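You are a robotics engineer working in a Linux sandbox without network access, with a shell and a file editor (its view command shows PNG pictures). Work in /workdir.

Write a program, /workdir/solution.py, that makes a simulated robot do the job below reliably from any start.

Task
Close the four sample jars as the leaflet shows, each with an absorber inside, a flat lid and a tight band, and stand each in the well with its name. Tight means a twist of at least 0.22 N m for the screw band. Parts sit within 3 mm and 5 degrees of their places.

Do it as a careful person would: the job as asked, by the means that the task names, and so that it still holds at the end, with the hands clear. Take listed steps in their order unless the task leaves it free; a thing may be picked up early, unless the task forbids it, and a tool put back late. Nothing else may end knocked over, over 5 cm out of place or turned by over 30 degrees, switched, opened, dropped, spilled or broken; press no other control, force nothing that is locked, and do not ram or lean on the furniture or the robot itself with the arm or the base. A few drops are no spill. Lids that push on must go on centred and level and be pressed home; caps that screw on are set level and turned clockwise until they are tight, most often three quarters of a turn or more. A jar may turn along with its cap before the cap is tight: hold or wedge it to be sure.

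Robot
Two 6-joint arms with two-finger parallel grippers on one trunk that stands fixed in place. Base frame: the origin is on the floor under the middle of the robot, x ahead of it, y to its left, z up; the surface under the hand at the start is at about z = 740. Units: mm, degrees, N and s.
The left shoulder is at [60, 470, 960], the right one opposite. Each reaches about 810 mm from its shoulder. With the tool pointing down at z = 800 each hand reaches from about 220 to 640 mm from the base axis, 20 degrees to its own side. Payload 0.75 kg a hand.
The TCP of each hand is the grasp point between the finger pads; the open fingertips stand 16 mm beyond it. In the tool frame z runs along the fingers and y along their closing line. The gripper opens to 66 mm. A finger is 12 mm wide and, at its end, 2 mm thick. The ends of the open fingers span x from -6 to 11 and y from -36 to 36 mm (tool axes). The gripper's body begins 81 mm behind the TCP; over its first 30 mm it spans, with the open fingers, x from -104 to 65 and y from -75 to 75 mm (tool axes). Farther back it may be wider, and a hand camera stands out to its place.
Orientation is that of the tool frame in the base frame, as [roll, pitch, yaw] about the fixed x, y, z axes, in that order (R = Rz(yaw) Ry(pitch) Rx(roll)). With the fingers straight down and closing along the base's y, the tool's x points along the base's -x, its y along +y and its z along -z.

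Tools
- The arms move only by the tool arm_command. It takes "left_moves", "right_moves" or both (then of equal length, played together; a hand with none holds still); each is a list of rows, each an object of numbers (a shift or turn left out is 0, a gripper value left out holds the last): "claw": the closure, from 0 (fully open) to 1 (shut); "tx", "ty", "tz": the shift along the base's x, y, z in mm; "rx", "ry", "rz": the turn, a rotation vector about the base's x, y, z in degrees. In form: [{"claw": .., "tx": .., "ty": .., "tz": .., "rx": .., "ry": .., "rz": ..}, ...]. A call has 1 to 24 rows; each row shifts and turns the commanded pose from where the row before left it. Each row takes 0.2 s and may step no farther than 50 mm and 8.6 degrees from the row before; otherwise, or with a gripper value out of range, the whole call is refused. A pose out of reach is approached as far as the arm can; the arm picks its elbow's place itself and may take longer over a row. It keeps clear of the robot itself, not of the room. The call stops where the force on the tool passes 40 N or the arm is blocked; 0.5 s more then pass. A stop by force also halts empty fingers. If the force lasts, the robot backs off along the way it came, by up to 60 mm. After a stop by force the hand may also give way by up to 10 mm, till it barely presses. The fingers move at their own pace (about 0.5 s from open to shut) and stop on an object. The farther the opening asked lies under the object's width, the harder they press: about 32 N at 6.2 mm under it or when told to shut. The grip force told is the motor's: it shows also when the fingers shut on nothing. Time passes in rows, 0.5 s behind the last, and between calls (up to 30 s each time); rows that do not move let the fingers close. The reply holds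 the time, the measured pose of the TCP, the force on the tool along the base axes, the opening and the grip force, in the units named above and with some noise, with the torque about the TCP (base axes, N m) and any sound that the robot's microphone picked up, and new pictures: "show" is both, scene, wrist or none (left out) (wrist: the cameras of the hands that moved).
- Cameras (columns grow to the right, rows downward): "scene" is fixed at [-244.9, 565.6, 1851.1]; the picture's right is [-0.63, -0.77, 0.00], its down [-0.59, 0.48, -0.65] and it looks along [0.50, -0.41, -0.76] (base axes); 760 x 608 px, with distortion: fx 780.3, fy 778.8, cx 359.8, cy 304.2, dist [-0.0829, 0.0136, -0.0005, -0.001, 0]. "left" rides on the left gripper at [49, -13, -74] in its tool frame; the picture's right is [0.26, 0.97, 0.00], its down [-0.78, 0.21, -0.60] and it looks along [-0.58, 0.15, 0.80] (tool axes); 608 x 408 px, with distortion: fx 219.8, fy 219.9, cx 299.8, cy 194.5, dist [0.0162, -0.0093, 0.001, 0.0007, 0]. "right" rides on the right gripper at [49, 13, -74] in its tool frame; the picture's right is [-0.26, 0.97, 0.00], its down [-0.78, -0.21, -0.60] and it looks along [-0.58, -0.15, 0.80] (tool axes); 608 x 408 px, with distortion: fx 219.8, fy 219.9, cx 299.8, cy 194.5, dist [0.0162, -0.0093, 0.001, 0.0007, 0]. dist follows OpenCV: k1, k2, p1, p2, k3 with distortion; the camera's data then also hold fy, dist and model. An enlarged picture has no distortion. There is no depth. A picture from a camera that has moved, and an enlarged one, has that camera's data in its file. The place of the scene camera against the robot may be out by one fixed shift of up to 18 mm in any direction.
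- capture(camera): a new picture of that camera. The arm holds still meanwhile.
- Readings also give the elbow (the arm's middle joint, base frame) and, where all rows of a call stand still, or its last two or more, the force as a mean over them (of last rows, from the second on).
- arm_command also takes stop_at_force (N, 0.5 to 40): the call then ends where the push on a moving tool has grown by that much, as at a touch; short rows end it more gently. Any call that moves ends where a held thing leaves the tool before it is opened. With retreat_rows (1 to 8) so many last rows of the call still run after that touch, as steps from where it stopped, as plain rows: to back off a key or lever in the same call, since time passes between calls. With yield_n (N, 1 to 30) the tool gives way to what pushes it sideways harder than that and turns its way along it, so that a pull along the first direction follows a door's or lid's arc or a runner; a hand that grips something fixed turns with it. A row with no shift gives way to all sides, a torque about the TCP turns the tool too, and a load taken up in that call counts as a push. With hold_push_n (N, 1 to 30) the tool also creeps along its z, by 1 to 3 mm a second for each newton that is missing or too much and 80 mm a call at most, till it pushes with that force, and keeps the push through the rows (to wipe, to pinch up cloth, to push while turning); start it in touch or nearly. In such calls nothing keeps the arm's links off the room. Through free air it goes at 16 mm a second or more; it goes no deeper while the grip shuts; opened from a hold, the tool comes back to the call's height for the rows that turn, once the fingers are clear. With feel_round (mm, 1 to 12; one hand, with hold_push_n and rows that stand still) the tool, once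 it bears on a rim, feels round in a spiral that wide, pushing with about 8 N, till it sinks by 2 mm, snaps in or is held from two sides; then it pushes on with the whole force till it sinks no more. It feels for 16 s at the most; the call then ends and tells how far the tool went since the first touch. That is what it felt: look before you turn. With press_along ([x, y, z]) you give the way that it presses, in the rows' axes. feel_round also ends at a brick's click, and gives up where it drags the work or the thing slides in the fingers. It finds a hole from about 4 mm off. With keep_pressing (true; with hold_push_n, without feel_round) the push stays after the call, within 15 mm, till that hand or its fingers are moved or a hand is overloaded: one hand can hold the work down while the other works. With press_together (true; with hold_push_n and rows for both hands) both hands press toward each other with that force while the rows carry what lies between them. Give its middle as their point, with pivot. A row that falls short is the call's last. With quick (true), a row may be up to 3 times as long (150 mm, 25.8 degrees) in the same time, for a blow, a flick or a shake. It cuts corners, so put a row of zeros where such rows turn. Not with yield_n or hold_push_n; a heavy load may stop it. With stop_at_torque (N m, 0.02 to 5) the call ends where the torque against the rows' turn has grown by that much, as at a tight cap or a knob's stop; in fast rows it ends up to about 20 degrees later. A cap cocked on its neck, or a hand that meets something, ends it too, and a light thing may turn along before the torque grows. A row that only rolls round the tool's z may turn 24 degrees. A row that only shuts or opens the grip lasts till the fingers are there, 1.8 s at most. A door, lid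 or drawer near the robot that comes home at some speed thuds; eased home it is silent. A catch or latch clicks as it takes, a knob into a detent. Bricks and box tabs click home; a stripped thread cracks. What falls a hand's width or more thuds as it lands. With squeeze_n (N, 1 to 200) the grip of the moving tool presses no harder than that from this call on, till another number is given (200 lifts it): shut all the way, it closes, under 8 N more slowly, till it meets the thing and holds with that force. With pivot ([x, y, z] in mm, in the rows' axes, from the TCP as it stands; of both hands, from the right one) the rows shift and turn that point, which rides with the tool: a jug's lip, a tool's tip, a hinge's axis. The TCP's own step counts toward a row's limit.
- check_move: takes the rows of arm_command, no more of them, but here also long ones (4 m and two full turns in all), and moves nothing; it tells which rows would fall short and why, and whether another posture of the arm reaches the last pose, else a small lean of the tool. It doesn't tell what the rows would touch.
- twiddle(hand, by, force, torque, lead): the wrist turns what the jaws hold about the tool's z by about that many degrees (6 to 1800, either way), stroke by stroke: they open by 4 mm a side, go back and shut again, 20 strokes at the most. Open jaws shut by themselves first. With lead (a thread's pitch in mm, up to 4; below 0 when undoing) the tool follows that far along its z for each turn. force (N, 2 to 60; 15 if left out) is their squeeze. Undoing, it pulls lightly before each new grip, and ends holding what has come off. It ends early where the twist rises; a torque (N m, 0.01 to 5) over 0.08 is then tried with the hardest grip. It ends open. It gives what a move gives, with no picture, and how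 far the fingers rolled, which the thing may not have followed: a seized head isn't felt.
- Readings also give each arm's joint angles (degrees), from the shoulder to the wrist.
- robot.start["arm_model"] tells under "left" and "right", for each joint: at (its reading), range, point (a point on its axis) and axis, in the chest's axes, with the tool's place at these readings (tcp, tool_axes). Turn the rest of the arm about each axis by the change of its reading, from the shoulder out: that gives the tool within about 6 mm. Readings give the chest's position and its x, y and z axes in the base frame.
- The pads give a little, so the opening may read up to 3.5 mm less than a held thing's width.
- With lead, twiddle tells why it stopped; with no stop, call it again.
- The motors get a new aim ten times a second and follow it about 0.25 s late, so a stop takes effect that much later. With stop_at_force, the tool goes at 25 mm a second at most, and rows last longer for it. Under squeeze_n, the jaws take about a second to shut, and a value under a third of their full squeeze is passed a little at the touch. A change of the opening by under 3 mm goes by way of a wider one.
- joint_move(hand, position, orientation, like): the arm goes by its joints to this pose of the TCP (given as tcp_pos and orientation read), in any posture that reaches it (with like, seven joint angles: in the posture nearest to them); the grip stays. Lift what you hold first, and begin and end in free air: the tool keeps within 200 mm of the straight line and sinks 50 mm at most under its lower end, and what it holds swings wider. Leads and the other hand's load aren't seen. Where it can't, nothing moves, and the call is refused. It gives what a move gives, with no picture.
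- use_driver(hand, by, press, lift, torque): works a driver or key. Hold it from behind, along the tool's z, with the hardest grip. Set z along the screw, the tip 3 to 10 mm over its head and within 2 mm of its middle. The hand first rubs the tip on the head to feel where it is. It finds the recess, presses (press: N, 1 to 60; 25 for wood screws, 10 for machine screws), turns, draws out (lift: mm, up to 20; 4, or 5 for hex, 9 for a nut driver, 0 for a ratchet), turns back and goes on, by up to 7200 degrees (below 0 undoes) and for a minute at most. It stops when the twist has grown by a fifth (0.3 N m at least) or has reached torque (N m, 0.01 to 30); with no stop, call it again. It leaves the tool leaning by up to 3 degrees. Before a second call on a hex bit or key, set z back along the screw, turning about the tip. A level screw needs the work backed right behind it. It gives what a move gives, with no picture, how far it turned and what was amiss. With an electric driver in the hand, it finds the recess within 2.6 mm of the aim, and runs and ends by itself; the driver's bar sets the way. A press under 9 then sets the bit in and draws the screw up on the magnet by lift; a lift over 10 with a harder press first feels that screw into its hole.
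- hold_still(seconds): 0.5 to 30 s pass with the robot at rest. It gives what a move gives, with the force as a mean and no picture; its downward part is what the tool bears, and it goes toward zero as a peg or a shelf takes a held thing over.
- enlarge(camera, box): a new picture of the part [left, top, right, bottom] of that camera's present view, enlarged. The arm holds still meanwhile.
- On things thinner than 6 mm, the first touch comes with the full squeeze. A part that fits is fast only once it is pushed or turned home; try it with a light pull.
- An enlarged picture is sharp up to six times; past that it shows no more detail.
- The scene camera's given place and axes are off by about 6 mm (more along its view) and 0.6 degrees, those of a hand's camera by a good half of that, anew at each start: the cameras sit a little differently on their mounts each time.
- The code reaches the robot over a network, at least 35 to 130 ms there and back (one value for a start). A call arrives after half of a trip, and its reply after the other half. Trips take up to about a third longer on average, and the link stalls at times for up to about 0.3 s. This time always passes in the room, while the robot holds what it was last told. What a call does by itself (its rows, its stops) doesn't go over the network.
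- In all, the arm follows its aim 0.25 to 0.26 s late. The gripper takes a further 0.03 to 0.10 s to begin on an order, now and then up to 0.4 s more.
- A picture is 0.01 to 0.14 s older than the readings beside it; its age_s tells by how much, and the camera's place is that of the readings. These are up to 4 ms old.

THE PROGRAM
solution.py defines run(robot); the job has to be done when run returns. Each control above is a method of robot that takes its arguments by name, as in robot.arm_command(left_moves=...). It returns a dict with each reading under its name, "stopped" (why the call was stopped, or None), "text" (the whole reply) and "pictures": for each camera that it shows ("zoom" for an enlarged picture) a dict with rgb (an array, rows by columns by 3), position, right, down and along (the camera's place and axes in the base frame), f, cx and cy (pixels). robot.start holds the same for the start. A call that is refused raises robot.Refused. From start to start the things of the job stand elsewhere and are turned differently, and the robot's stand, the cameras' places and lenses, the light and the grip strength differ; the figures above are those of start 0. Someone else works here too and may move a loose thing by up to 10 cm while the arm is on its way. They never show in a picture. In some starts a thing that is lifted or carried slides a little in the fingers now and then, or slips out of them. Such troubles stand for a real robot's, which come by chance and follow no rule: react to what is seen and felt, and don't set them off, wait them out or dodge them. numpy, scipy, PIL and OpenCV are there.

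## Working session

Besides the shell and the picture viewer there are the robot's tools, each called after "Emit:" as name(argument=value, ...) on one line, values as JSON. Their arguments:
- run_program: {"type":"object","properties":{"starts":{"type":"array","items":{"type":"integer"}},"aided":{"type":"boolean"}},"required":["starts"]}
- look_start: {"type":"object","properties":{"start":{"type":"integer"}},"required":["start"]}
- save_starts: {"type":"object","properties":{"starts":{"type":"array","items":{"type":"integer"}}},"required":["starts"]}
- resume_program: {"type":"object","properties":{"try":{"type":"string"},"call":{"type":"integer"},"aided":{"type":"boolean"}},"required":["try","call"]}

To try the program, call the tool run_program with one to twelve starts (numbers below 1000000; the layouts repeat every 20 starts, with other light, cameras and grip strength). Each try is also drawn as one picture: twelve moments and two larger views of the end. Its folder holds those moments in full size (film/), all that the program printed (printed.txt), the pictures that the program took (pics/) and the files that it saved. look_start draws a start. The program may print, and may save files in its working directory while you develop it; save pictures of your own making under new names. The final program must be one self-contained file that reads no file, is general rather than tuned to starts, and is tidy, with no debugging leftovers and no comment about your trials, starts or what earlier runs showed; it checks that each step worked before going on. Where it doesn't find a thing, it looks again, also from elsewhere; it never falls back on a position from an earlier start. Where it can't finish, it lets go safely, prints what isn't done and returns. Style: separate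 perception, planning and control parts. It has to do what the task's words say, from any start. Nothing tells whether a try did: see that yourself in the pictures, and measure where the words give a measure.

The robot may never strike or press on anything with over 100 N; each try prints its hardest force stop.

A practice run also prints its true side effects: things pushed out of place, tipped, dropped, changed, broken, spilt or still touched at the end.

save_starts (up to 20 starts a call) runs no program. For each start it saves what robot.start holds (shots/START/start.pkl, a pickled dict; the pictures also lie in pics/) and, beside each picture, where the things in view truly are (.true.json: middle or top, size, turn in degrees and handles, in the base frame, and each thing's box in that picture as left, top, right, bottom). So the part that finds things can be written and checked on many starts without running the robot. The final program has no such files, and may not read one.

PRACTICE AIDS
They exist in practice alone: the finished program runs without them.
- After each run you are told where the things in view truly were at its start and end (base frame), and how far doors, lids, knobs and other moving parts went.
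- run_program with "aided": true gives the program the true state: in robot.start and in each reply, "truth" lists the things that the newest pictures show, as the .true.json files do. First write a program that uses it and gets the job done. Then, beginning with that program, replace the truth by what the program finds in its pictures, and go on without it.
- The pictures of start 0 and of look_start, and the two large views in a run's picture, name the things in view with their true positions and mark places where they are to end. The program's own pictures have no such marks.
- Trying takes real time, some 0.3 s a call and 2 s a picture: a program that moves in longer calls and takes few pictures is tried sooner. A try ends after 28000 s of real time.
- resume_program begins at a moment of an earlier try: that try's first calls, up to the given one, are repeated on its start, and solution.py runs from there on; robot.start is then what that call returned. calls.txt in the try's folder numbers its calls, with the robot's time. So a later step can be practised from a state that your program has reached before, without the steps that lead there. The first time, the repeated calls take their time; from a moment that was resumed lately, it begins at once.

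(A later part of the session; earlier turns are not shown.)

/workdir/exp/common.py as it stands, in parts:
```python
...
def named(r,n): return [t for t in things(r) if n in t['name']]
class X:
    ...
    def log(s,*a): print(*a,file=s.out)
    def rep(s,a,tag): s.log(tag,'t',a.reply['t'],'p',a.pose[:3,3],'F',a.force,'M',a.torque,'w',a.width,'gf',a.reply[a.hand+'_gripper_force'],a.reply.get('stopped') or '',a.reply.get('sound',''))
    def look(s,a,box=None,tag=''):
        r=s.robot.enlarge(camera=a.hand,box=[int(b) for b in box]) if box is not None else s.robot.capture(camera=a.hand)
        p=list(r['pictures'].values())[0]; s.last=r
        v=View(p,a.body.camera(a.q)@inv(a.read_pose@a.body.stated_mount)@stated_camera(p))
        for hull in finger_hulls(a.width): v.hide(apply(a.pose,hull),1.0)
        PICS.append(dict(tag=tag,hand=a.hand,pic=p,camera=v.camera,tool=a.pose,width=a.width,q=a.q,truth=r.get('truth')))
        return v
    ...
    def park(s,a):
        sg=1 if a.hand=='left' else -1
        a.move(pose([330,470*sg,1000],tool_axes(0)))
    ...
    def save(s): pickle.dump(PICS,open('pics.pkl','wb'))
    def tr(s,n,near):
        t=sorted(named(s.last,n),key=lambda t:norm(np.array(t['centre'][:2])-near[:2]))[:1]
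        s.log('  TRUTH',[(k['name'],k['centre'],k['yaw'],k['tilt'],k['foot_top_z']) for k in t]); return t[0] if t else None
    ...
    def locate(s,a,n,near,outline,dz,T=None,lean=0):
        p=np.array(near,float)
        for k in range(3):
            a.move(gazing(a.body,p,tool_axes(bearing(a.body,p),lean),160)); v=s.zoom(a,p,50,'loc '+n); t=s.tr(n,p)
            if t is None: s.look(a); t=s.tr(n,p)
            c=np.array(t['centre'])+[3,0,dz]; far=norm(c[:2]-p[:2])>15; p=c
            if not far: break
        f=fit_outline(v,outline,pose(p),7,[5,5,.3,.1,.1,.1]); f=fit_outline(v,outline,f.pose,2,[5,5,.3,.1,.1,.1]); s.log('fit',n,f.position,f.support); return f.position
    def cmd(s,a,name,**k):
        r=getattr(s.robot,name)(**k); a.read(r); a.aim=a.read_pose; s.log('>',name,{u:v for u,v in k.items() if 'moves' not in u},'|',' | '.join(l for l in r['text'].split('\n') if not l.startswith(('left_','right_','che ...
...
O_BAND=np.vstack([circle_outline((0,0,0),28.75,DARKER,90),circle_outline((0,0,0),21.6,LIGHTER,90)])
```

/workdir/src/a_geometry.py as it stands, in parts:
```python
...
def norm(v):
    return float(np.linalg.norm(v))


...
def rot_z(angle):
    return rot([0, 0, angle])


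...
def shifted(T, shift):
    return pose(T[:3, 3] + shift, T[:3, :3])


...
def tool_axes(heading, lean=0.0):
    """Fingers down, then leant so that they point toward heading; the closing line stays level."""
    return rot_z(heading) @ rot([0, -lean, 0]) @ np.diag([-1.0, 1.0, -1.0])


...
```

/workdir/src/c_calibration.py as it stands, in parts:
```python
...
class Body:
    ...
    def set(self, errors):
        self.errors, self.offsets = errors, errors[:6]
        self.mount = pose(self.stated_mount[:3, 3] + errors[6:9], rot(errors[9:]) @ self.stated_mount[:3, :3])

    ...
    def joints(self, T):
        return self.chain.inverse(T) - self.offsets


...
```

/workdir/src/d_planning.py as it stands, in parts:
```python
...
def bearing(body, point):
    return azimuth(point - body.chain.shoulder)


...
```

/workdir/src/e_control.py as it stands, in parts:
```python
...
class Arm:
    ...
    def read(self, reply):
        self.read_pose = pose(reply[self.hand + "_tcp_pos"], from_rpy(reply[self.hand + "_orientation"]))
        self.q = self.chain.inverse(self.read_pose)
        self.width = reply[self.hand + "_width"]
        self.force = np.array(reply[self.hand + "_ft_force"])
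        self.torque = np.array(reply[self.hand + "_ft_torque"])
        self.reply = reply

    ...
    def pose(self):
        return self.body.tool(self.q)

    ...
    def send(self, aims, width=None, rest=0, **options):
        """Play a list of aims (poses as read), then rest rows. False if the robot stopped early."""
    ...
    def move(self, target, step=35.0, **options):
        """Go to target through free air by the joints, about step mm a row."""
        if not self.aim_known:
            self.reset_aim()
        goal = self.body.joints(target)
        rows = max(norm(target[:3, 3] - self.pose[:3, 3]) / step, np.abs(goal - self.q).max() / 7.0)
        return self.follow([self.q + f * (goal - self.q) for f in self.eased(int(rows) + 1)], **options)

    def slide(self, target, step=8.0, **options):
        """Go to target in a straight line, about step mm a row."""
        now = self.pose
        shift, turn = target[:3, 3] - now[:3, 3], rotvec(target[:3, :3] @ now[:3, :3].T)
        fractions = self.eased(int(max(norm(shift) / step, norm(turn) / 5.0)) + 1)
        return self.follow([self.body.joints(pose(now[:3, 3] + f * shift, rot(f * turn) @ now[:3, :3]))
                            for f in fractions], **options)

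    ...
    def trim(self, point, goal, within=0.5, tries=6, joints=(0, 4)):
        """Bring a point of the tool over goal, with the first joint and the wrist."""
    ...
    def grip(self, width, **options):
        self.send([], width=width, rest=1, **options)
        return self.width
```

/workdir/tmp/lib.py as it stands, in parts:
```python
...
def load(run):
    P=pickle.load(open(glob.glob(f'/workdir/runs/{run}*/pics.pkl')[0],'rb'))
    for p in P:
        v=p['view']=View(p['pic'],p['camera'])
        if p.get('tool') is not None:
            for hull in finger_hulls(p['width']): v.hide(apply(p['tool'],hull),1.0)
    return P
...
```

```bash
cd /workdir; cat exp/common.py exp/e15.py; cat tmp/lib.py tmp/sheet.py; cat mk.sh
```

```text
import pickle, time
np.set_printoptions(precision=2,suppress=True,linewidth=200)
PICS=[]
def things(r):
    t=r['truth']; return t if isinstance(t,list) else t['things']
def named(r,n): return [t for t in things(r) if n in t['name']]
class X:
    def __init__(s,robot):
        s.robot=robot; s.bodies={h:Body(robot.start,h) for h in HANDS}; s.arms={h:Arm(robot,h,s.bodies[h]) for h in HANDS}
        s.cal=Calibration(s.bodies); s.out=open('o.txt','w',buffering=1)
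    def log(s,*a): print(*a,file=s.out)
    def rep(s,a,tag): s.log(tag,'t',a.reply['t'],'p',a.pose[:3,3],'F',a.force,'M',a.torque,'w',a.width,'gf',a.reply[a.hand+'_gripper_force'],a.reply.get('stopped') or '',a.reply.get('sound',''))
    def look(s,a,box=None,tag=''):
        r=s.robot.enlarge(camera=a.hand,box=[int(b) for b in box]) if box is not None else s.robot.capture(camera=a.hand)
        p=list(r['pictures'].values())[0]; s.last=r
        v=View(p,a.body.camera(a.q)@inv(a.read_pose@a.body.stated_mount)@stated_camera(p))
        for hull in finger_hulls(a.width): v.hide(apply(a.pose,hull),1.0)
        PICS.append(dict(tag=tag,hand=a.hand,pic=p,camera=v.camera,tool=a.pose,width=a.width,q=a.q,truth=r.get('truth')))
        return v
    def scene(s,p,half=90):
        v=View(s.robot.start['pictures']['scene']); c=v.project(np.array(p,float)); h=half*v.scale(p)
        return s.robot.enlarge(camera='scene',box=[int(c[0]-h*1.25),int(c[1]-h),int(c[0]+h*1.25),int(c[1]+h)])
    def park(s,a):
        sg=1 if a.hand=='left' else -1
        a.move(pose([330,470*sg,1000],tool_axes(0)))
    def calibrate(s,near,hands=HANDS,n=6):
        for h in HANDS:
            a=s.arms[h]; v=s.look(a,[150,60,450,260],'tips'); t=find_fingertips(View(PICS[-1]['pic'],v.camera),a.pose,a.width); s.log(h,'tips',t is not None and apply(inv(a.pose),t))
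            s.cal.add_fingertips(h,v,t); s.park(a)
        s.cal.solve()
        yaws=range(0,360,6); tilt=4; rad=90
        for h in hands:
            a=s.arms[h]; tilt=4; rad=80
            for T in calibration_views(a.body,np.r_[near[:2],766],n):
                a.move(T); v=s.look(a,tag='cal'); t0=time.time(); f=find_holder(v,near,rad,yaws,tilt)
                if f is None: s.log(h,'none',a.q); continue
                s.cal.add_holder(h,a.q,v,f,False); m=s.cal.solve(); near=s.cal.holder()[:3,3]; y=s.cal.places[-1][2]; yaws=[y-8,y,y+8]; rad=40; tilt=2
                s.log(h,a.q.round(),f.position,f.count,round(f.support,2),m.round(1),s.cal.places[-1],round(time.time()-t0,1),a.reply['stopped'] or '')
            s.park(a)
        for h in HANDS: s.log(h,s.bodies[h].errors)
        return s.cal.holder()
    def save(s): pickle.dump(PICS,open('pics.pkl','wb'))
    def tr(s,n,near):
        t=sorted(named(s.last,n),key=lambda t:norm(np.array(t['centre'][:2])-near[:2]))[:1]
        s.log('  TRUTH',[(k['name'],k['centre'],k['yaw'],k['tilt'],k['foot_top_z']) for k in t]); return t[0] if t else None
    def down(s,a,T,tag,h=50):
        assert np.isfinite(strain(a.body,T)),(tag,a.body.joints(T))
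        if h: a.move(shifted(T,[0,0,h+40]))
        a.slide(shifted(T,[0,0,20])); a.slide(T,step=5); s.rep(a,tag); s.log('   err',a.pose[:3,3]-T[:3,3])
    def G(s,a,p,zg=0,lean=0,head=None):
        Rm=tool_axes(bearing(a.body,np.array(p)) if head is None else head,lean); return pose(np.array(p)-Rm@[3.5,0,zg],Rm)
    def zoom(s,a,p,half,tag=''):
        v=View(s.robot.start['pictures'][a.hand],a.body.camera(a.q)); c=v.project(p); r=half*v.scale(p)
        return s.look(a,[max(0,c[0]-1.49*r),max(0,c[1]-r),min(607,c[0]+1.49*r),min(407,c[1]+r)],tag)
    def locate(s,a,n,near,outline,dz,T=None,lean=0):
        p=np.array(near,float)
        for k in range(3):
            a.move(gazing(a.body,p,tool_axes(bearing(a.body,p),lean),160)); v=s.zoom(a,p,50,'loc '+n); t=s.tr(n,p)
            if t is None: s.look(a); t=s.tr(n,p)
            c=np.array(t['centre'])+[3,0,dz]; far=norm(c[:2]-p[:2])>15; p=c
            if not far: break
        f=fit_outline(v,outline,pose(p),7,[5,5,.3,.1,.1,.1]); f=fit_outline(v,outline,f.pose,2,[5,5,.3,.1,.1,.1]); s.log('fit',n,f.position,f.support); return f.position
    def cmd(s,a,name,**k):
        r=getattr(s.robot,name)(**k); a.read(r); a.aim=a.read_pose; s.log('>',name,{u:v for u,v in k.items() if 'moves' not in u},'|',' | '.join(l for l in r['text'].split('\n') if not l.startswith(('left_','right_','chest','t:')))); s.rep(a,name); return r
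O_JAR=circle_outline((0,0,0),24.8,unit([1,0,1]),90); O_LID=circle_outline((0,0,0),26.15,ANY,90)
O_BAND=np.vstack([circle_outline((0,0,0),28.75,DARKER,90),circle_outline((0,0,0),21.6,LIGHTER,90)])
def run(robot):
    x=X(robot)
    try: go(x,robot)
    finally: x.save()
def inhand(x,a,outline,guess,tag):
    v=x.zoom(a,guess[:3,3],38,tag); f=fit_outline(v,outline,guess,4,[3,3,3,4,4,4]); f=fit_outline(v,outline,f.pose,1.5,[3,3,3,4,4,4])
    h=inv(a.pose)@f.pose; x.log('  in hand',h[:3,3],'was',(inv(a.pose)@guess)[:3,3],'axis',f.axis,f.support); return h
def go(x,robot):
    H=named(robot.start,'holder')[0]
    Hd=x.calibrate(np.array(H['centre'])); L,R=x.arms['left'],x.arms['right']; G,down,tr=x.G,x.down,x.tr
    w=apply(Hd,[*WELLS['tomato'],0]); x.log('well',w)
    p=np.array([424,323,787.])
    for k in range(3):
        p=x.locate(L,'spinach',p,O_JAR,3)
        T=G(L,(p[0],p[1],755+46))
        down(L,T,'at jar',0); L.grip(0); x.rep(L,'grip')
        if L.width>40: break
        L.slide(shifted(T,[0,0,60])); L.grip(66)
    L.slide(shifted(T,[0,0,60]),step=15)
    T=G(L,(w[0],w[1],766+46+5)); down(L,T,'over well'); x.log(L.trim(np.zeros(3),T[:3,3],0.6))
    for dz in(8,16,22):
        L.slide(shifted(T,[0,0,-dz]),step=3,learn=False); x.rep(L,f'in {dz}')
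    L.grip(66); x.rep(L,'open'); L.slide(shifted(T,[0,0,50]),learn=False); x.park(L)
    # lid
    p=x.locate(R,'lid',(520,-169,768),O_LID,2)
    T=G(R,p-[0,0,1],12.5,10); down(R,T,'at lid',0); R.grip(0,squeeze_n=15); x.rep(R,'grip'); h=inv(R.pose)@pose(p)
    R.slide(shifted(T,[0,0,70])); h=inhand(x,R,O_LID,R.pose@h,'lid held')
    goal=np.array([w[0],w[1],809+7.]); T=G(R,goal,12.5,10); T=shifted(T,goal-apply(T,h[:3,3])); down(R,T,'over jar',20); x.log(R.trim(h[:3,3],goal,0.6)); x.look(R,tag='lid over'); tr('lid',w); tr('spinach',w)
    R.grip(66); x.rep(R,'open'); R.slide(shifted(T,[0,0,50]))
    lid=x.locate(R,'lid',(w[0],w[1],809),O_LID,2); x.log('lid-well',lid-w)
    p=np.array((395,-171,769.))
    for off in((0,0),(0,1.5),(-2.5,0),(0,-3.5),(0,0)):
        p=x.locate(R,'band',p,O_BAND,7,lean=0 if p[1]<0 else 10); t=tr('band',p)
        if t['tilt']>15: break
        T=G(R,p-[0,0,4],12,10); down(R,T,'at band',0); R.grip(0,squeeze_n=25); x.rep(R,'grip'); h=inv(R.pose)@pose(p)
        R.slide(shifted(T,[0,0,70]),learn=False); h=inhand(x,R,O_BAND,R.pose@h,'band held')
        goal=lid+[*off,14+3]; T=G(R,goal-[0,0,4],12,10); T=shifted(T,goal-apply(T,h[:3,3])); down(R,T,'over jar',20); R.trim(h[:3,3],goal,0.5); x.log('OFFSET',apply(R.pose,h[:3,3])-lid-[0,0,14]); x.look(R,tag='band over'); tr('band',w)
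        R.grip(66); x.rep(R,'open'); R.slide(shifted(T,[0,0,40])); p=lid+[0,0,8]
    x.locate(R,'band',p,O_BAND,7,lean=10); t=tr('band',w); x.park(R)
    T=G(L,(w[0],w[1],t['centre'][2]+2),10); down(L,T,'at band'); x.look(L,tag='before twist')
    L.grip(0,squeeze_n=30); x.rep(L,'grip')
    for k in range(10):
        L.send([pose(L.aim[:3,3]+[0,0,-.1],L.aim[:3,:3]@rot_z(5)) ,pose(L.aim[:3,3]+[0,0,-.2],L.aim[:3,:3]@rot_z(10)),pose(L.aim[:3,3]+[0,0,-.3],L.aim[:3,:3]@rot_z(15))]); x.rep(L,f'turn {k}')
        if k%3==0: x.look(L,tag='twisted'); tr('band',w); tr('spinach',w)
    L.grip(66); L.slide(shifted(L.pose,[0,0,50])); x.look(L,tag='twisted'); x.park(L); x.scene(w+[0,0,30],50)
import pickle,glob,sys,time,json
sys.path.insert(0,'/workdir/tmp')
for f in sorted(glob.glob('/workdir/src/[a-z]_*.py')): exec(compile(open(f).read(),f,'exec'))
from sheet import sheet
np.set_printoptions(precision=2,suppress=True,linewidth=200)
def load(run):
    P=pickle.load(open(glob.glob(f'/workdir/runs/{run}*/pics.pkl')[0],'rb'))
    for p in P:
        v=p['view']=View(p['pic'],p['camera'])
        if p.get('tool') is not None:
            for hull in finger_hulls(p['width']): v.hide(apply(p['tool'],hull),1.0)
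    return P
def draw(v,items,scale=1,base=None):
    im=cv2.resize(v.rgb,None,fx=scale,fy=scale,interpolation=cv2.INTER_CUBIC) if base is None else base
    for pts,col in items:
        for p in (v.project(pts)+.5)*scale-.5: cv2.circle(im,(int(round(p[0])),int(round(p[1]))),1,col if not isinstance(col,int) else (255,0,255),-1)
    return im
def drawfit(v,outline,f,scale=1,base=None):
    pts=apply(f.pose,outline[:,:3]); return draw(v,[(pts[f.good],(0,255,255)),(pts[~f.good&f.seen],(255,0,0))],scale,base)
import sys,glob
from PIL import Image, ImageDraw
def sheet(ims,cols=2,w=760,out='/workdir/tmp/a.png',labels=None):
    ims=[Image.open(i).convert('RGB') if isinstance(i,str) else (i if isinstance(i,Image.Image) else Image.fromarray(i)) for i in ims]
    ims=[i.resize((w,int(i.height*w/i.width)),Image.LANCZOS) if i.width!=w else i for i in ims]
    H=max(i.height for i in ims); rows=(len(ims)+cols-1)//cols
    W=Image.new('RGB',(w*cols,H*rows)); D=ImageDraw.Draw(W)
    for k,i in enumerate(ims):
        W.paste(i,(w*(k%cols),H*(k//cols)))
        if labels: D.text((w*(k%cols)+3,H*(k//cols)+2),str(labels[k]),fill=(255,255,0))
    W.save(out)
if __name__=='__main__':
    sheet(sys.argv[3:],int(sys.argv[1]),int(sys.argv[2]),labels=[f.split('/')[-1] for f in sys.argv[3:]])
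#!/bin/bash
cd /workdir; cat src/[a-e]_*.py exp/common.py exp/$1.py > solution.py; python -c "import ast;ast.parse(open('solution.py').read())"
```

View /workdir/start0/pics/000_scene.png

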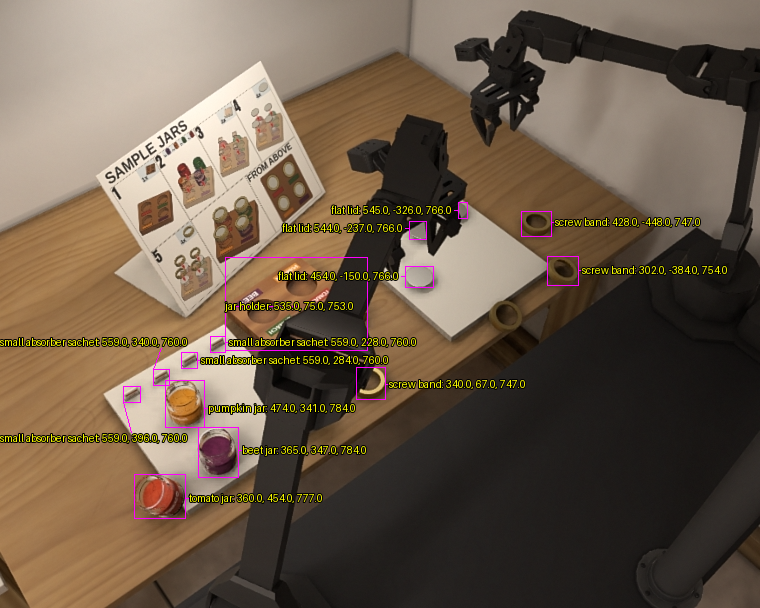

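```bash
cd /workdir; cat runs/020_start1/o.txt | cut -c1-220 | tail -75; cat runs/020_start1/calls.txt | cut -c1-150 | sed -n '1,400p' | awk 'NR%1==0' | grep -n -i "claw\|enlarge" | head -60; ls runs/020_start1 pics
```

```text
fit band [ 394.52 -172.08  768.8 ] 0.9166666666666666
  TRUTH [('screw band', [389.0, -173.0, 762.0], -165.0, 0, [755.0, 768.0])]
at band t 150.7 p [ 394.91 -172.2   776.38] F [-1.2 -2.6  4.6] M [-0.23  0.31 -0.01] w 65.3 gf 0.0  
   err [-0.64 -1.03 -0.84]
grip t 152.1 p [ 395.   -172.31  775.47] F [-4.8 -6.5  5. ] M [ 0.28 -0.09 -0.02] w 58.2 gf 27.4  
  in hand [ 0.97 -0.66  5.89] was [1.31 0.5  6.55] axis [-0.01 -0.01  1.  ] 0.7547169811320755
over jar t 162.5 p [353.41  57.82 832.96] F [3.9 5.5 5.6] M [-0.41  0.2   0.01] w 58.2 gf 26.6  
   err [0.5  1.06 1.01]
OFFSET [-0.43 -0.13  2.7 ]
  TRUTH [('screw band', [347.0, 55.0, 819.0], -146.0, 1, [812.0, 826.0])]
open t 171.3 p [352.6   56.85 831.85] F [ -8.4 -17.7  -0.8] M [ 0.07 -0.02  0.02] w 66.1 gf 0.1  
  TRUTH [('screw band', [346.0, 55.0, 809.0], -145.0, 0, [802.0, 816.0])]
fit band [352.29  56.78 816.03] 0.8166666666666667
  TRUTH [('screw band', [346.0, 55.0, 809.0], -145.0, 0, [802.0, 816.0])]
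at band t 179.9 p [352.77  59.34 826.08] F [3.9 6.  4.4] M [-0.39  0.11  0.01] w 66.1 gf 0.1  
   err [-0.19  1.37  1.62]
grip t 181.4 p [352.87  59.25 825.88] F [2.6 5.7 6.9] M [-0.37  0.22 -0.02] w 58.2 gf 26.9  
  in hand [ 4.48 -1.14  9.38] was [ 4.15 -0.67  9.26] axis [-0.  0.  1.] 0.6524390243902439
over jar t 189.9 p [353.85  62.29 841.62] F [ 2.7  6.8 10.8] M [-0.39  0.26 -0.01] w 58.2 gf 27.3  
   err [-0.04  1.3   5.62]
OFFSET [0.77 1.07 8.32]
  TRUTH [('screw band', [348.0, 57.0, 825.0], -146.0, 0, [818.0, 832.0])]
open t 198.4 p [354.59  62.77 841.56] F [-1.  -2.8  2.5] M [-0.05  0.08  0.02] w 66.2 gf 0.1  
  TRUTH [('screw band', [346.0, 54.0, 809.0], -149.0, 0, [802.0, 816.0])]
fit band [352.42  54.79 815.6 ] 0.8166666666666667
  TRUTH [('screw band', [346.0, 54.0, 809.0], -149.0, 0, [802.0, 816.0])]
at band t 206.8 p [353.89  55.75 825.26] F [ 0.8 -0.4  5.3] M [-0.3   0.25  0.01] w 66.2 gf 0.0  
   err [ 0.81 -0.24  1.23]
grip t 208.3 p [353.69  56.24 825.05] F [4.  6.2 8.5] M [-0.47  0.11 -0.06] w 57.7 gf 26.4  
  in hand [2.89 1.09 9.88] was [3.53 0.43 8.97] axis [-0. -0.  1.] 0.07291666666666667
over jar t 216.9 p [351.76  57.93 836.66] F [2.2 2.8 5.2] M [-0.37  0.17 -0.03] w 0.1 gf 21.2  
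   err [-0.77  0.97  0.45]
OFFSET [-2.84 -0.21 -1.26]
  TRUTH [('screw band', [347.0, 53.0, 809.0], -149.0, 0, [802.0, 816.0])]
open t 224.2 p [352.51  56.45 831.55] F [0.1 1.2 0.8] M [-0.11  0.1  -0.02] w 36.8 gf 0.0  
  TRUTH [('screw band', [352.0, 47.0, 871.0], -150.0, 1, [864.0, 878.0])]
fit band [357.49  48.05 878.3 ] 0.5432098765432098
  TRUTH [('screw band', [352.0, 47.0, 871.0], -150.0, 1, [864.0, 878.0])]
at band t 231.6 p [359.51  49.09 889.54] F [15.2 26.2  0.6] M [-0.37  0.21  0.01] w 36.9 gf 0.0  
   err [ 1.34 -0.14  2.82]
grip t 232.5 p [359.02  49.4  889.76] F [10.7 19.5 -1.9] M [-0.22  0.02 -0.06] w 0.0 gf 19.1  
  in hand [ 4.06  2.75 10.19] was [ 3.95  0.67 10.93] axis [-0.   -0.02  1.  ] 0.09090909090909091
over jar t 241.5 p [357.31  53.11 837.17] F [-1.4 -0.5  3.9] M [-0.4   0.14 -0.02] w 0.0 gf 19.9  
   err [ 0.29 -0.49  0.45]
OFFSET [ 1.2  -2.56  2.84]
  TRUTH [('screw band', [321.0, 81.0, 803.0], -147.0, 59, [767.0, 839.0])]
open t 252.5 p [360.08  56.03 839.65] F [10.7 18.8  5.6] M [-0.25  0.39  0.03] w 66.0 gf 0.1  
  TRUTH [('screw band', [321.0, 81.0, 803.0], -146.0, 59, [767.0, 839.0])]
  TRUTH [('screw band', [321.0, 81.0, 803.0], -146.0, 59, [767.0, 839.0])]
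fit band [325.64  81.04 810.03] 0.17222222222222222
  TRUTH [('screw band', [321.0, 81.0, 803.0], -146.0, 59, [767.0, 839.0])]
  TRUTH [('screw band', [321.0, 81.0, 803.0], -146.0, 59, [767.0, 839.0])]
fit band [325.63  80.89 810.03] 0.16666666666666666
  TRUTH [('screw band', [321.0, 81.0, 803.0], -146.0, 59, [767.0, 839.0])]
at band t 272.4 p [355.55  50.64 817.54] F [ 1.3 -1.3  5.3] M [ 0.31  0.23 -0.01] w 65.9 gf 0.0  
   err [ 1.32 -2.    2.54]
grip t 274.3 p [355.57  50.35 817.04] F [-4.8  9.3  5.6] M [-0.31 -0.18  0.02] w 46.7 gf 26.2  
turn 0 t 275.4 p [354.08  49.33 817.25] F [-4.4  5.2  6.9] M [-0.15 -0.18 -0.01] w 46.4 gf 25.8  
  TRUTH [('screw band', [330.0, 87.0, 804.0], -161.0, 58, [769.0, 839.0])]
  TRUTH [('spinach jar', [343.0, 65.0, 788.0], -165.0, 58, [741.0, 835.0])]
turn 1 t 276.6 p [352.61  48.19 817.29] F [ 2.6 -6.9  9.2] M [0.2  0.23 0.1 ] w 46.2 gf 24.7  
turn 2 t 277.8 p [350.03  45.27 817.29] F [  2.2 -10.2  10.6] M [0.25 0.19 0.09] w 45.4 gf 23.0  
turn 3 t 279.8 p [343.29  36.78 821.14] F [-2.1  1.9  0.4] M [-0.07 -0.1  -0.06] w 0.0 gf 21.1 stopped in row 3 (left hand): the held thing left the tool; the commanded pose is now the measured one 
  TRUTH [('screw band', [358.0, 88.0, 809.0], 149.0, 47, [777.0, 841.0])]
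  TRUTH [('spinach jar', [351.0, 67.0, 789.0], 144.0, 47, [741.0, 836.0])]
turn 4 t 281.0 p [342.72  36.36 821.17] F [-0.9  1.9  0.1] M [ 0.04 -0.07 -0.05] w 0.0 gf 21.2  
turn 5 t 282.2 p [342.55  36.25 821.21] F [-2.3  1.6  0. ] M [ 0.1  -0.05 -0.02] w 0.0 gf 20.9  
turn 6 t 283.3 p [342.14  36.61 822.02] F [-2.8  3.   0.4] M [ 0.11 -0.08 -0.03] w 0.0 gf 21.0  
  TRUTH [('screw band', [357.0, 86.0, 810.0], 149.0, 45, [779.0, 841.0])]
  TRUTH [('spinach jar', [351.0, 66.0, 789.0], 143.0, 45, [741.0, 836.0])]
turn 7 t 284.8 p [342.64  36.91 823.33] F [-8.8 13.8  0.2] M [-0.25 -0.23  0.04] w 0.0 gf 21.6  
turn 8 t 285.9 p [342.13  36.78 824.44] F [-10.9  17.2   1.3] M [-0.28 -0.29 -0.04] w 0.0 gf 20.8  
turn 9 t 287.1 p [342.53  36.58 824.85] F [-5.4 10.4  2.3] M [-0.04 -0.17  0.  ] w 0.0 gf 21.5  
  TRUTH [('screw band', [357.0, 86.0, 810.0], 149.0, 45, [779.0, 841.0])]
  TRUTH [('spinach jar', [351.0, 66.0, 789.0], 143.0, 45, [741.0, 836.0])]
1:1 0.1 s enlarge
4:4 3.3 s enlarge
36:36 77.0 s enlarge
56:56 115.5 s enlarge
61:61 124.8 s enlarge
72:72 142.3 s enlarge
74:74 145.7 s enlarge
79:79 155.2 s enlarge
92:92 175.1 s enlarge
97:97 184.4 s enlarge
112:112 202.0 s enlarge
117:117 210.6 s enlarge
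128:128 228.0 s enlarge
133:133 235.5 s enlarge
148:148 256.1 s enlarge
150:150 257.7 s enlarge
152:152 259.1 s enlarge
179:179 302.1 s enlarge
pics:

runs/020_start1:
calls.txt
film
film.png
o.txt
pics
pics.pkl
printed.txt
solution.py
```

```bash
cd /workdir; head -22 runs/020_start1/o.txt | cut -c1-200; sed -n 85,95p runs/020_start1/calls.txt; cat runs/020_start1/printed.txt | head; python -c "
import pickle;s=pickle.load(open('shots/1/start.pkl','rb'));print(s.keys());print(s['text'][:1500])"
```

```text
left tips [ 3.76  1.24 13.41]
right tips [ 0.35 -2.77 16.38]
left [48. 23. 86. -0. 61.  0.] [412.31  82.5  764.8 ] 418 0.89 [0.1] [407.77  72.36  66.07] 0.3 
left [ 45.  -4. 122.   1.  33. -75.] [405.44  75.28 764.54] 453 0.87 [0.2 0.4] [409.88  73.7   69.11] 0.1 
left [  19.    7.  117.   46.   49. -126.] [408.81  75.03 766.1 ] 458 0.88 [0.3 0.3 0.3] [408.97  74.63  69.22] 0.2 
left [ 25.   4. 116.  44.  49.  22.] [409.    75.07 766.46] 471 0.9 [0.4 0.3 0.4 0.3] [409.31  74.1   69.19] 0.2 
left [ 72.   4. 118. -48.  48. -27.] [408.3  75.4 764.7] 478 0.89 [0.3 0.4 0.5 0.3 0.5] [409.35  74.18  69.29] 0.2 
left [ 77.   9. 114. -49.  51. 118.] [409.83  74.1  765.98] 427 0.82 [0.3 0.5 0.7 0.4 0.5 0.7] [409.5   74.24  69.32] 0.2 
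right [57. 17. 95. -0. 38. -0.] [413.17  73.98 756.84] 446 0.85 [0.3 0.5 0.7 0.4 0.5 0.7 0.2] [417.15  81.2   70.43] 0.5 
right [ 75.  24.  89. -42.  51. -39.] [417.22  80.8  764.22] 429 0.86 [0.3 0.5 0.7 0.4 0.5 0.7 0.3 0.3] [416.39  80.53  70.29] 0.3 
right [ 79.  27.  86. -44.  53. 105.] [414.73  80.63 764.42] 431 0.8 [0.3 0.5 0.7 0.4 0.5 0.7 0.3 0.3 0.3] [415.81  79.97  70.23] 0.4 
right [58. 47. 34. -2. 90. -2.] [416.02  81.02 766.85] 437 0.85 [0.3 0.5 0.6 0.4 0.5 0.7 0.5 0.4 0.5 0.5] [416.95  81.12  70.31] 0.3 
right [41. 24. 88. 39. 51. 36.] [416.22  81.48 765.07] 445 0.84 [0.3 0.5 0.6 0.4 0.5 0.7 0.5 0.4 0.5 0.5 0.5] [416.93  81.15  70.28] 0.2 
right [  37.   27.   86.   40.   53. -108.] [418.18  81.4  766.32] 462 0.87 [0.4 0.5 0.6 0.4 0.6 0.8 0.5 0.4 0.5 0.6 0.5 0.9] [416.75  81.11  70.15] 0.3 
left [-1.1  -0.14  0.09  1.8  -0.68  3.36 -3.57 -1.54  2.64 -0.21 -0.07 -0.01]
right [-0.65 -0.28 -0.18  1.87 -0.79  2.1   0.14  2.71 -0.47 -0.18 -0.28 -0.  ]
well [352.22  55.5  766.  ]
  TRUTH [('spinach jar', [422.0, 321.0, 784.0], -116.0, 0, [755.0, 813.0])]
fit spinach [425.98 322.84 787.  ] 0.5888888888888889
at jar t 81.8 p [430.85 320.95 801.86] F [3.8 0.5 5.4] M [0.07 0.41 0.01] w 66.0 gf 0.1  
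   err [ 1.63 -0.59  0.86]
grip t 82.7 p [430.65 321.05 801.66] F [-0.3  1.9  7. ] M [-0.07  0.1   0.03] w 55.0 gf 26.4  
85 166.9 s arm_command
86 169.0 s arm_command
87 170.3 s arm_command
88 170.4 s capture
89 171.3 s arm_command
90 173.7 s arm_command
91 175.1 s arm_command
92 175.1 s enlarge
93 177.7 s arm_command
94 179.9 s arm_command
95 181.4 s arm_command
dict_keys(['stopped', 'text', 't', 'left_tcp_pos', 'left_orientation', 'left_ft_force', 'left_ft_torque', 'left_width', 'left_gripper_force', 'left_joint angles', 'left_elbow', 'right_tcp_pos', 'right_orientation', 'right_ft_force', 'right_ft_torque', 'right_width', 'right_gripper_force', 'right_joint angles', 'right_elbow', 'chest position', 'chest axes', 'pictures', 'arm_model'])
t: 0.0
left_tcp_pos: [378.9, 638.9, 945.1]
left_orientation: [-179.1, -2.0, 180.0]
left_ft_force: [1.0, 0.2, -0.2]
left_ft_torque: [-0.07, 0.03, -0.03]
left_width: 66.0
left_gripper_force: 0.1
left_joint angles: [-27.8, 5.6, 0.0, 105.5, -0.2, 71.1, -27.8]
left_elbow: [138.7, 511.5, 1253.0]
right_tcp_pos: [432.1, -372.1, 989.5]
right_orientation: [-179.8, -0.5, -180.0]
right_ft_force: [0.0, 0.4, -0.8]
right_ft_torque: [0.01, -0.01, 0.01]
right_width: 66.0
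right_gripper_force: 0.1
right_joint angles: [14.8, 6.5, 0.0, 95.4, -0.1, 78.7, 14.8]
right_elbow: [148.8, -443.9, 1251.0]
chest position: [-0.0, -0.0, 960.0]
chest axes: [[1.0, 0.0, 0.0], [0.0, 1.0, 0.0], [0.0, 0.0, 1.0]]
```

```bash
cd /workdir; cat >> exp/common.py <<'E'
def resumed(robot,start,el,er):
    real=robot.start; st=pickle.load(open(f'/workdir/shots/{start}/start.pkl','rb')); robot.start=st
    x=X(robot); x.bodies['left'].set(np.array(el,float)); x.bodies['right'].set(np.array(er,float))
    r=robot.hold_still(seconds=0.5)
    for a in x.arms.values(): a.read(r); a.aim=a.read_pose
    return x
E
cat > exp/e16.py <<'E'
def run(robot):
    x=resumed(robot,1,[-1.1,-0.14,0.09,1.8,-0.68,3.36,-3.57,-1.54,2.64,-0.21,-0.07,-0.01],[-0.65,-0.28,-0.18,1.87,-0.79,2.1,0.14,2.71,-0.47,-0.18,-0.28,0])
    try: go(x,robot)
    finally: x.save()
def go(x,robot):
    L,R=x.arms['left'],x.arms['right']; G,down,tr=x.G,x.down,x.tr
    x.park(R); w=np.array([352.2,55.5,816])
    p=x.locate(L,'band',w,O_BAND,7); tr('spinach',w)
    Rm=tool_axes(bearing(L.body,p))@rot_z(-60); T=pose(p+[0,0,-7+8],Rm); x.log(L.body.joints(T))
    L.move(shifted(T,[0,0,50])); L.slide(shifted(T,[0,0,22])); x.log(L.trim(np.zeros(3),T[:3,3],0.5)); L.slide(T,step=4,learn=False); x.rep(L,'at'); x.log(L.pose[:3,3]-T[:3,3])
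    def st(): x.look(L,tag='tw'); tr('band',w); tr('spinach',w); tr('holder',w); x.log('  q',L.q)
    st()
    for k in range(6):
        x.cmd(L,'twiddle',hand='left',by=120,force=15,torque=0.3,lead=3); st()
    L.aim_known=False
    L.slide(shifted(L.pose,[0,0,50])); st(); x.park(L)
E
./mk.sh e16
```

```text
(no output)
```

Emit:
resume_program(try="020_start1", call=92, aided=true)

```text
start 1: the program ran to its end; ended at 442 s after 31 calls; force stops 0; side effects: none; picture: runs/021_start1/film.png
truly, at the start (base frame, mm): jar holder middle [411.0, 80.0, 753.0], turned 70.0 degrees; tomato jar middle [601.0, 176.0, 769.0], turned 54.0 degrees; small absorber sachet middle [592.0, 474.0, 760.0], turned -86.0 degrees; flat lid middle [514.0, -170.0, 766.0], turned -88.0 degrees; spinach jar middle [422.0, 321.0, 784.0], turned -116.0 degrees; small absorber sachet middle [596.0, 418.0, 760.0], turned -86.0 degrees; flat lid middle [603.0, -166.0, 766.0], turned -88.0 degrees; small absorber sachet middle [600.0, 362.0, 760.0], turned -86.0 degrees; flat lid middle [606.0, -255.0, 766.0], turned -88.0 degrees; beet jar middle [474.0, 520.0, 778.0], turned 27.0 degrees; small absorber sachet middle [604.0, 306.0, 760.0], turned -86.0 degrees; flat lid middle [610.0, -344.0, 766.0], turned -88.0 degrees; screw band middle [536.0, -300.0, 762.0], turned 95.0 degrees; screw band middle [595.0, -425.0, 747.0], turned 131.0 degrees; screw band middle [389.0, -173.0, 762.0], turned -165.0 degrees; screw band middle [309.0, -337.0, 747.0], turned 83.0 degrees
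truly, at the end (base frame, mm): jar holder middle [410.0, 76.0, 753.0], turned 72.0 degrees; tomato jar middle [601.0, 176.0, 769.0], turned 54.0 degrees; small absorber sachet middle [592.0, 474.0, 760.0], turned -86.0 degrees; flat lid middle [347.0, 47.0, 807.0], turned 120.0 degrees; spinach jar middle [347.0, 48.0, 779.0], turned 24.0 degrees; small absorber sachet middle [596.0, 418.0, 760.0], turned -86.0 degrees; flat lid middle [603.0, -166.0, 766.0], turned -88.0 degrees; pumpkin jar middle [315.0, 340.0, 769.0], turned -98.0 degrees; small absorber sachet middle [600.0, 362.0, 760.0], turned -86.0 degrees; flat lid middle [606.0, -255.0, 766.0], turned -88.0 degrees; beet jar middle [474.0, 520.0, 778.0], turned 27.0 degrees; flat lid middle [610.0, -344.0, 766.0], turned -88.0 degrees; screw band middle [536.0, -300.0, 762.0], turned 95.0 degrees; screw band middle [595.0, -425.0, 747.0], turned 131.0 degrees; screw band middle [347.0, 48.0, 808.0], turned -110.0 degrees; screw band middle [309.0, -337.0, 747.0], turned 83.0 degrees
```

```bash
cd /workdir; cat runs/021_start1/o.txt | cut -c1-420
```

```text
  TRUTH [('screw band', [346.0, 55.0, 809.0], -145.0, 0, [802.0, 816.0])]
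fit band [351.52  55.84 816.24] 0.8444444444444444
  TRUTH [('spinach jar', [346.0, 55.0, 779.0], -153.0, 0, [750.0, 808.0])]
[55.95 40.12 76.61 -1.76 64.03 56.56]
0.2304965966516465
at t 199.2 p [351.86  54.09 819.34] F [ 3.3 -3.6  6. ] M [ 0.35  0.21 -0.03] w 66.0 gf 0.1  
[ 0.34 -1.75  2.1 ]
  TRUTH [('screw band', [346.0, 55.0, 809.0], -145.0, 0, [802.0, 816.0])]
  TRUTH [('spinach jar', [346.0, 55.0, 779.0], -153.0, 0, [750.0, 808.0])]
  TRUTH [('jar holder', [411.0, 80.0, 753.0], 70.0, 0, [740.0, 766.0])]
  q [56.04 40.06 76.27 -1.78 64.17 56.58]
> twiddle {'hand': 'left', 'by': 120, 'force': 15, 'torque': 0.3, 'lead': 3} | fingers rolled: 120.0 | strokes: 2
twiddle t 207.0 p [351.35  54.99 816.82] F [ 2.6 -5.   4.2] M [0.36 0.14 0.05] w 66.0 gf 0.1  
  TRUTH [('screw band', [346.0, 53.0, 808.0], 96.0, 0, [802.0, 815.0])]
  TRUTH [('spinach jar', [346.0, 53.0, 779.0], 164.0, 0, [750.0, 808.0])]
  TRUTH [('jar holder', [411.0, 80.0, 753.0], 70.0, 0, [740.0, 766.0])]
  q [ 56.06  40.14  76.67  -1.89  63.73 -62.65]
> twiddle {'hand': 'left', 'by': 120, 'force': 15, 'torque': 0.3, 'lead': 3} | fingers rolled: 120.0 | strokes: 3
twiddle t 241.0 p [353.28  54.57 792.02] F [ 4.6 -6.1  2.9] M [0.34 0.2  0.03] w 66.0 gf 0.0  
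  TRUTH [('screw band', [348.0, 54.0, 808.0], -18.0, 0, [801.0, 815.0])]
  TRUTH [('spinach jar', [348.0, 54.0, 779.0], 100.0, 0, [750.0, 808.0])]
  TRUTH [('jar holder', [411.0, 80.0, 753.0], 70.0, 0, [740.0, 766.0])]
  q [  56.26   43.42   75.73   -2.87   62.36 -139.92]
> twiddle {'hand': 'left', 'by': 120, 'force': 15, 'torque': 0.3, 'lead': 3} | fingers rolled: 35.0 | strokes: 3
twiddle t 307.2 p [351.56  53.29 785.66] F [1.3 0.1 1.5] M [0.07 0.21 0.04] w 65.9 gf 0.1  
  TRUTH [('screw band', [347.0, 52.0, 808.0], -53.0, 0, [801.0, 815.0])]
  TRUTH [('spinach jar', [347.0, 52.0, 779.0], 65.0, 0, [750.0, 808.0])]
  TRUTH [('jar holder', [411.0, 79.0, 753.0], 71.0, 0, [740.0, 766.0])]
  q [  57.23   45.39   73.35   -4.91   64.82 -175.23]
> twiddle {'hand': 'left', 'by': 120, 'force': 15, 'torque': 0.3, 'lead': 3} | stopped: the force on the tool changed by as much as was asked; the commanded pose is now the measured one | fingers rolled: 0.0 | strokes: 0
twiddle t 334.0 p [349.67  49.29 785.83] F [ 2.2 -3.9  2. ] M [-0.4  -0.08 -0.18] w 65.4 gf 0.1 the force on the tool changed by as much as was asked; the commanded pose is now the measured one 
  TRUTH [('screw band', [347.0, 52.0, 808.0], -53.0, 0, [801.0, 815.0])]
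  TRUTH [('spinach jar', [347.0, 52.0, 779.0], 65.0, 0, [750.0, 808.0])]
  TRUTH [('jar holder', [411.0, 79.0, 753.0], 71.0, 0, [740.0, 766.0])]
  q [  57.78   45.77   72.58   -5.26   65.19 -175.66]
> twiddle {'hand': 'left', 'by': 120, 'force': 15, 'torque': 0.3, 'lead': 3} | fingers rolled: 41.0 | strokes: 3 | stopped: the arm has no room for the strokes
twiddle t 390.4 p [352.41  48.08 786.22] F [ 1.7 -1.8  5.5] M [-0.38  0.15  0.09] w 55.4 gf 12.9 the arm has no room for the strokes 
  TRUTH [('screw band', [345.0, 49.0, 809.0], -92.0, 2, [800.0, 817.0])]
  TRUTH [('spinach jar', [346.0, 49.0, 780.0], 30.0, 2, [750.0, 810.0])]
  TRUTH [('jar holder', [410.0, 77.0, 753.0], 71.0, 0, [740.0, 766.0])]
  q [  58.02   46.32   71.46   -6.43   65.94 -175.2 ]
> twiddle {'hand': 'left', 'by': 120, 'force': 15, 'torque': 0.3, 'lead': 3} | stopped: the force on the tool changed by as much as was asked; the commanded pose is now the measured one | fingers rolled: 7.0 | strokes: 1
twiddle t 429.7 p [355.52  42.16 827.61] F [-3.1  7.5 -0.5] M [-0.23 -0.27 -0.12] w 65.9 gf 0.1 the force on the tool changed by as much as was asked; the commanded pose is now the measured one 
  TRUTH [('screw band', [346.0, 49.0, 808.0], -110.0, 2, [800.0, 817.0])]
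  TRUTH [('spinach jar', [346.0, 48.0, 780.0], 24.0, 2, [750.0, 810.0])]
  TRUTH [('jar holder', [410.0, 76.0, 753.0], 72.0, 0, [740.0, 766.0])]
  q [  58.57   44.79   65.89   -7.49   74.27 -133.13]
  TRUTH [('screw band', [347.0, 48.0, 808.0], -110.0, 0, [801.0, 814.0])]
  TRUTH [('spinach jar', [347.0, 48.0, 779.0], 24.0, 0, [750.0, 808.0])]
  TRUTH [('jar holder', [410.0, 76.0, 753.0], 72.0, 0, [740.0, 766.0])]
  q [  58.67   41.05   60.63   -6.66   82.81 -133.99]
```

View /workdir/runs/021_start1/film.png

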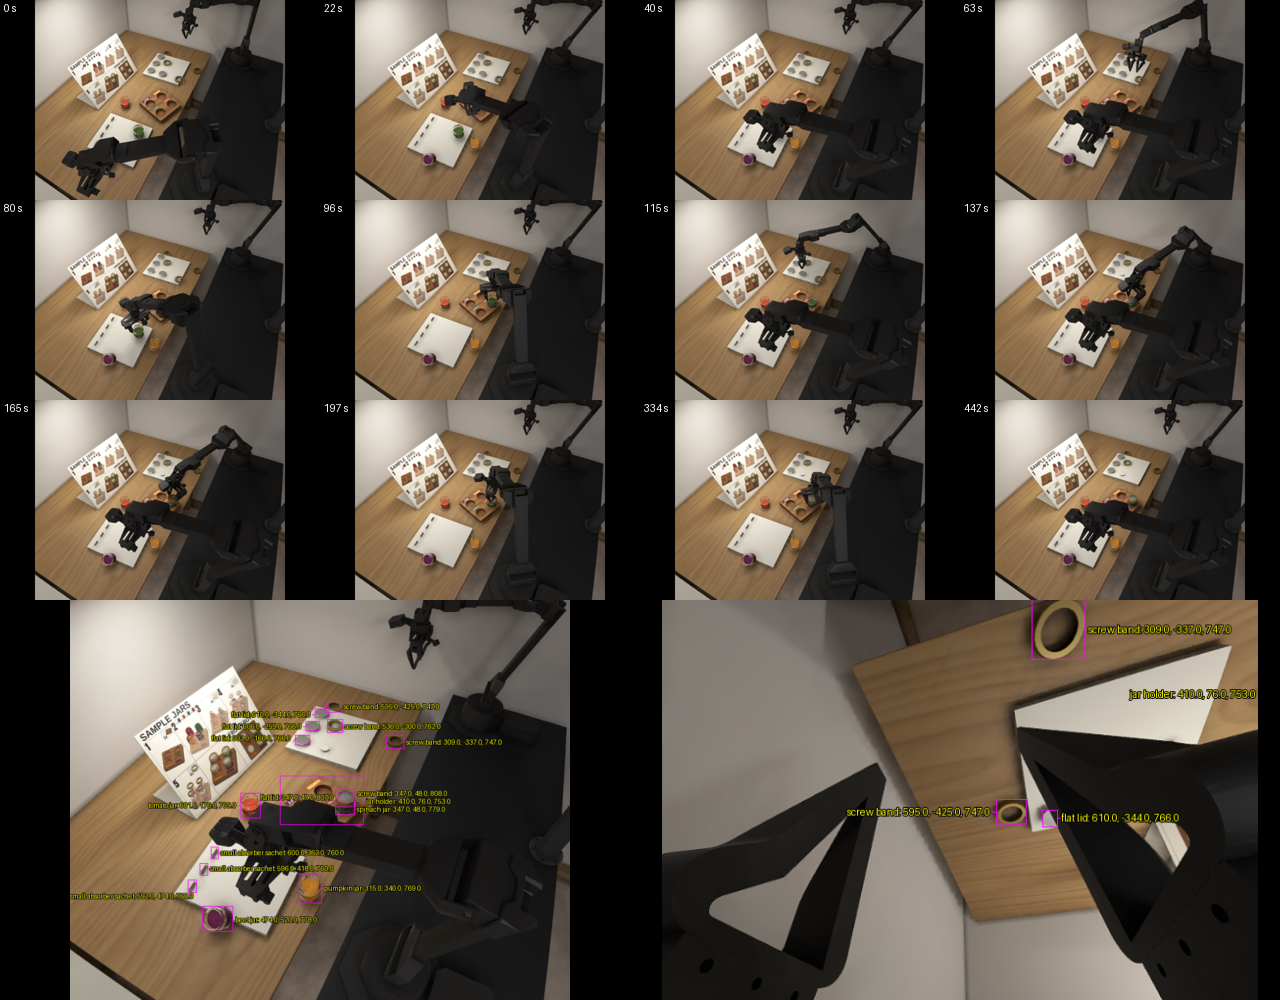

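```bash
cd /workdir; cat > exp/e17.py <<'E'
def run(robot):
    x=resumed(robot,1,[-1.1,-0.14,0.09,1.8,-0.68,3.36,-3.57,-1.54,2.64,-0.21,-0.07,-0.01],[-0.65,-0.28,-0.18,1.87,-0.79,2.1,0.14,2.71,-0.47,-0.18,-0.28,0])
    try: go(x,robot)
    finally: x.save()
def go(x,robot):
    L,R=x.arms['left'],x.arms['right']; G,down,tr=x.G,x.down,x.tr
    x.park(R); w=np.array([352.2,55.5,816])
    def st():
        x.look(L,tag='tw'); t=[sorted(named(x.last,n),key=lambda t:norm(np.array(t['centre'][:2])-w[:2]))[:1] for n in('band','spinach','holder')]
        x.log('    ',[(k[0]['centre'],k[0]['yaw'],k[0]['tilt'],k[0]['foot_top_z'][1]) if k else None for k in t],'q6',L.q[5].round(1))
    for stroke in range(3):
        p=x.locate(L,'band',w,O_BAND,7)
        Rm=tool_axes(bearing(L.body,p))@rot_z(-120); T=pose(p+[0,0,-7+8]-Rm@[2,0,0],Rm); x.log(L.body.joints(T))
        L.move(shifted(T,[0,0,50])); L.slide(shifted(T,[0,0,22])); x.log(L.trim(np.zeros(3),T[:3,3],0.5)); L.slide(T,step=4,learn=False); x.rep(L,'at'); x.log(L.pose[:3,3]-T[:3,3])
        L.grip(0,squeeze_n=200); x.rep(L,'grip'); st()
        ax=L.aim[:3,2]; piv=(L.aim[:3,:3]@[2,0,0]).tolist()
        x.cmd(L,'arm_command',left_moves=[{'tz':0}]*5,hold_push_n=15,keep_pressing=False); st()
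        for k in range(5):
            r=dict(zip(('rx','ry','rz'),(ax*8).tolist()))
            x.cmd(L,'arm_command',left_moves=[r]*6,hold_push_n=15,pivot=(L.read_pose[:3,:3]@[2,0,0]).tolist()); st()
        L.grip(66); x.rep(L,'open'); st()
        L.send([shifted(L.aim,[0,0,50])]); L.aim_known=False
    x.park(L)
E
./mk.sh e17
```

```text
(no output)
```

Emit:
resume_program(try="020_start1", call=92, aided=true)

```text
start 1: the program ran to its end; ended at 286 s after 82 calls; force stops 0; side effects: none; picture: runs/022_start1/film.png
truly, at the start (base frame, mm): jar holder middle [411.0, 80.0, 753.0], turned 70.0 degrees; tomato jar middle [601.0, 176.0, 769.0], turned 54.0 degrees; small absorber sachet middle [592.0, 474.0, 760.0], turned -86.0 degrees; flat lid middle [514.0, -170.0, 766.0], turned -88.0 degrees; spinach jar middle [422.0, 321.0, 784.0], turned -116.0 degrees; small absorber sachet middle [596.0, 418.0, 760.0], turned -86.0 degrees; flat lid middle [603.0, -166.0, 766.0], turned -88.0 degrees; small absorber sachet middle [600.0, 362.0, 760.0], turned -86.0 degrees; flat lid middle [606.0, -255.0, 766.0], turned -88.0 degrees; beet jar middle [474.0, 520.0, 778.0], turned 27.0 degrees; small absorber sachet middle [604.0, 306.0, 760.0], turned -86.0 degrees; flat lid middle [610.0, -344.0, 766.0], turned -88.0 degrees; screw band middle [536.0, -300.0, 762.0], turned 95.0 degrees; screw band middle [595.0, -425.0, 747.0], turned 131.0 degrees; screw band middle [389.0, -173.0, 762.0], turned -165.0 degrees; screw band middle [309.0, -337.0, 747.0], turned 83.0 degrees
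truly, at the end (base frame, mm): jar holder middle [411.0, 81.0, 753.0], turned 69.0 degrees; tomato jar middle [601.0, 176.0, 769.0], turned 54.0 degrees; small absorber sachet middle [592.0, 474.0, 760.0], turned -86.0 degrees; flat lid middle [349.0, 79.0, 812.0], turned -14.0 degrees; spinach jar middle [347.0, 63.0, 788.0], turned -113.0 degrees; small absorber sachet middle [596.0, 418.0, 760.0], turned -86.0 degrees; flat lid middle [603.0, -166.0, 766.0], turned -88.0 degrees; pumpkin jar middle [315.0, 340.0, 769.0], turned -98.0 degrees; small absorber sachet middle [600.0, 362.0, 760.0], turned -86.0 degrees; flat lid middle [606.0, -255.0, 766.0], turned -88.0 degrees; beet jar middle [474.0, 520.0, 778.0], turned 27.0 degrees; flat lid middle [610.0, -344.0, 766.0], turned -88.0 degrees; screw band middle [536.0, -300.0, 762.0], turned 95.0 degrees; screw band middle [595.0, -425.0, 747.0], turned 131.0 degrees; screw band middle [349.0, 77.0, 810.0], turned -112.0 degrees; screw band middle [309.0, -337.0, 747.0], turned 83.0 degrees
```

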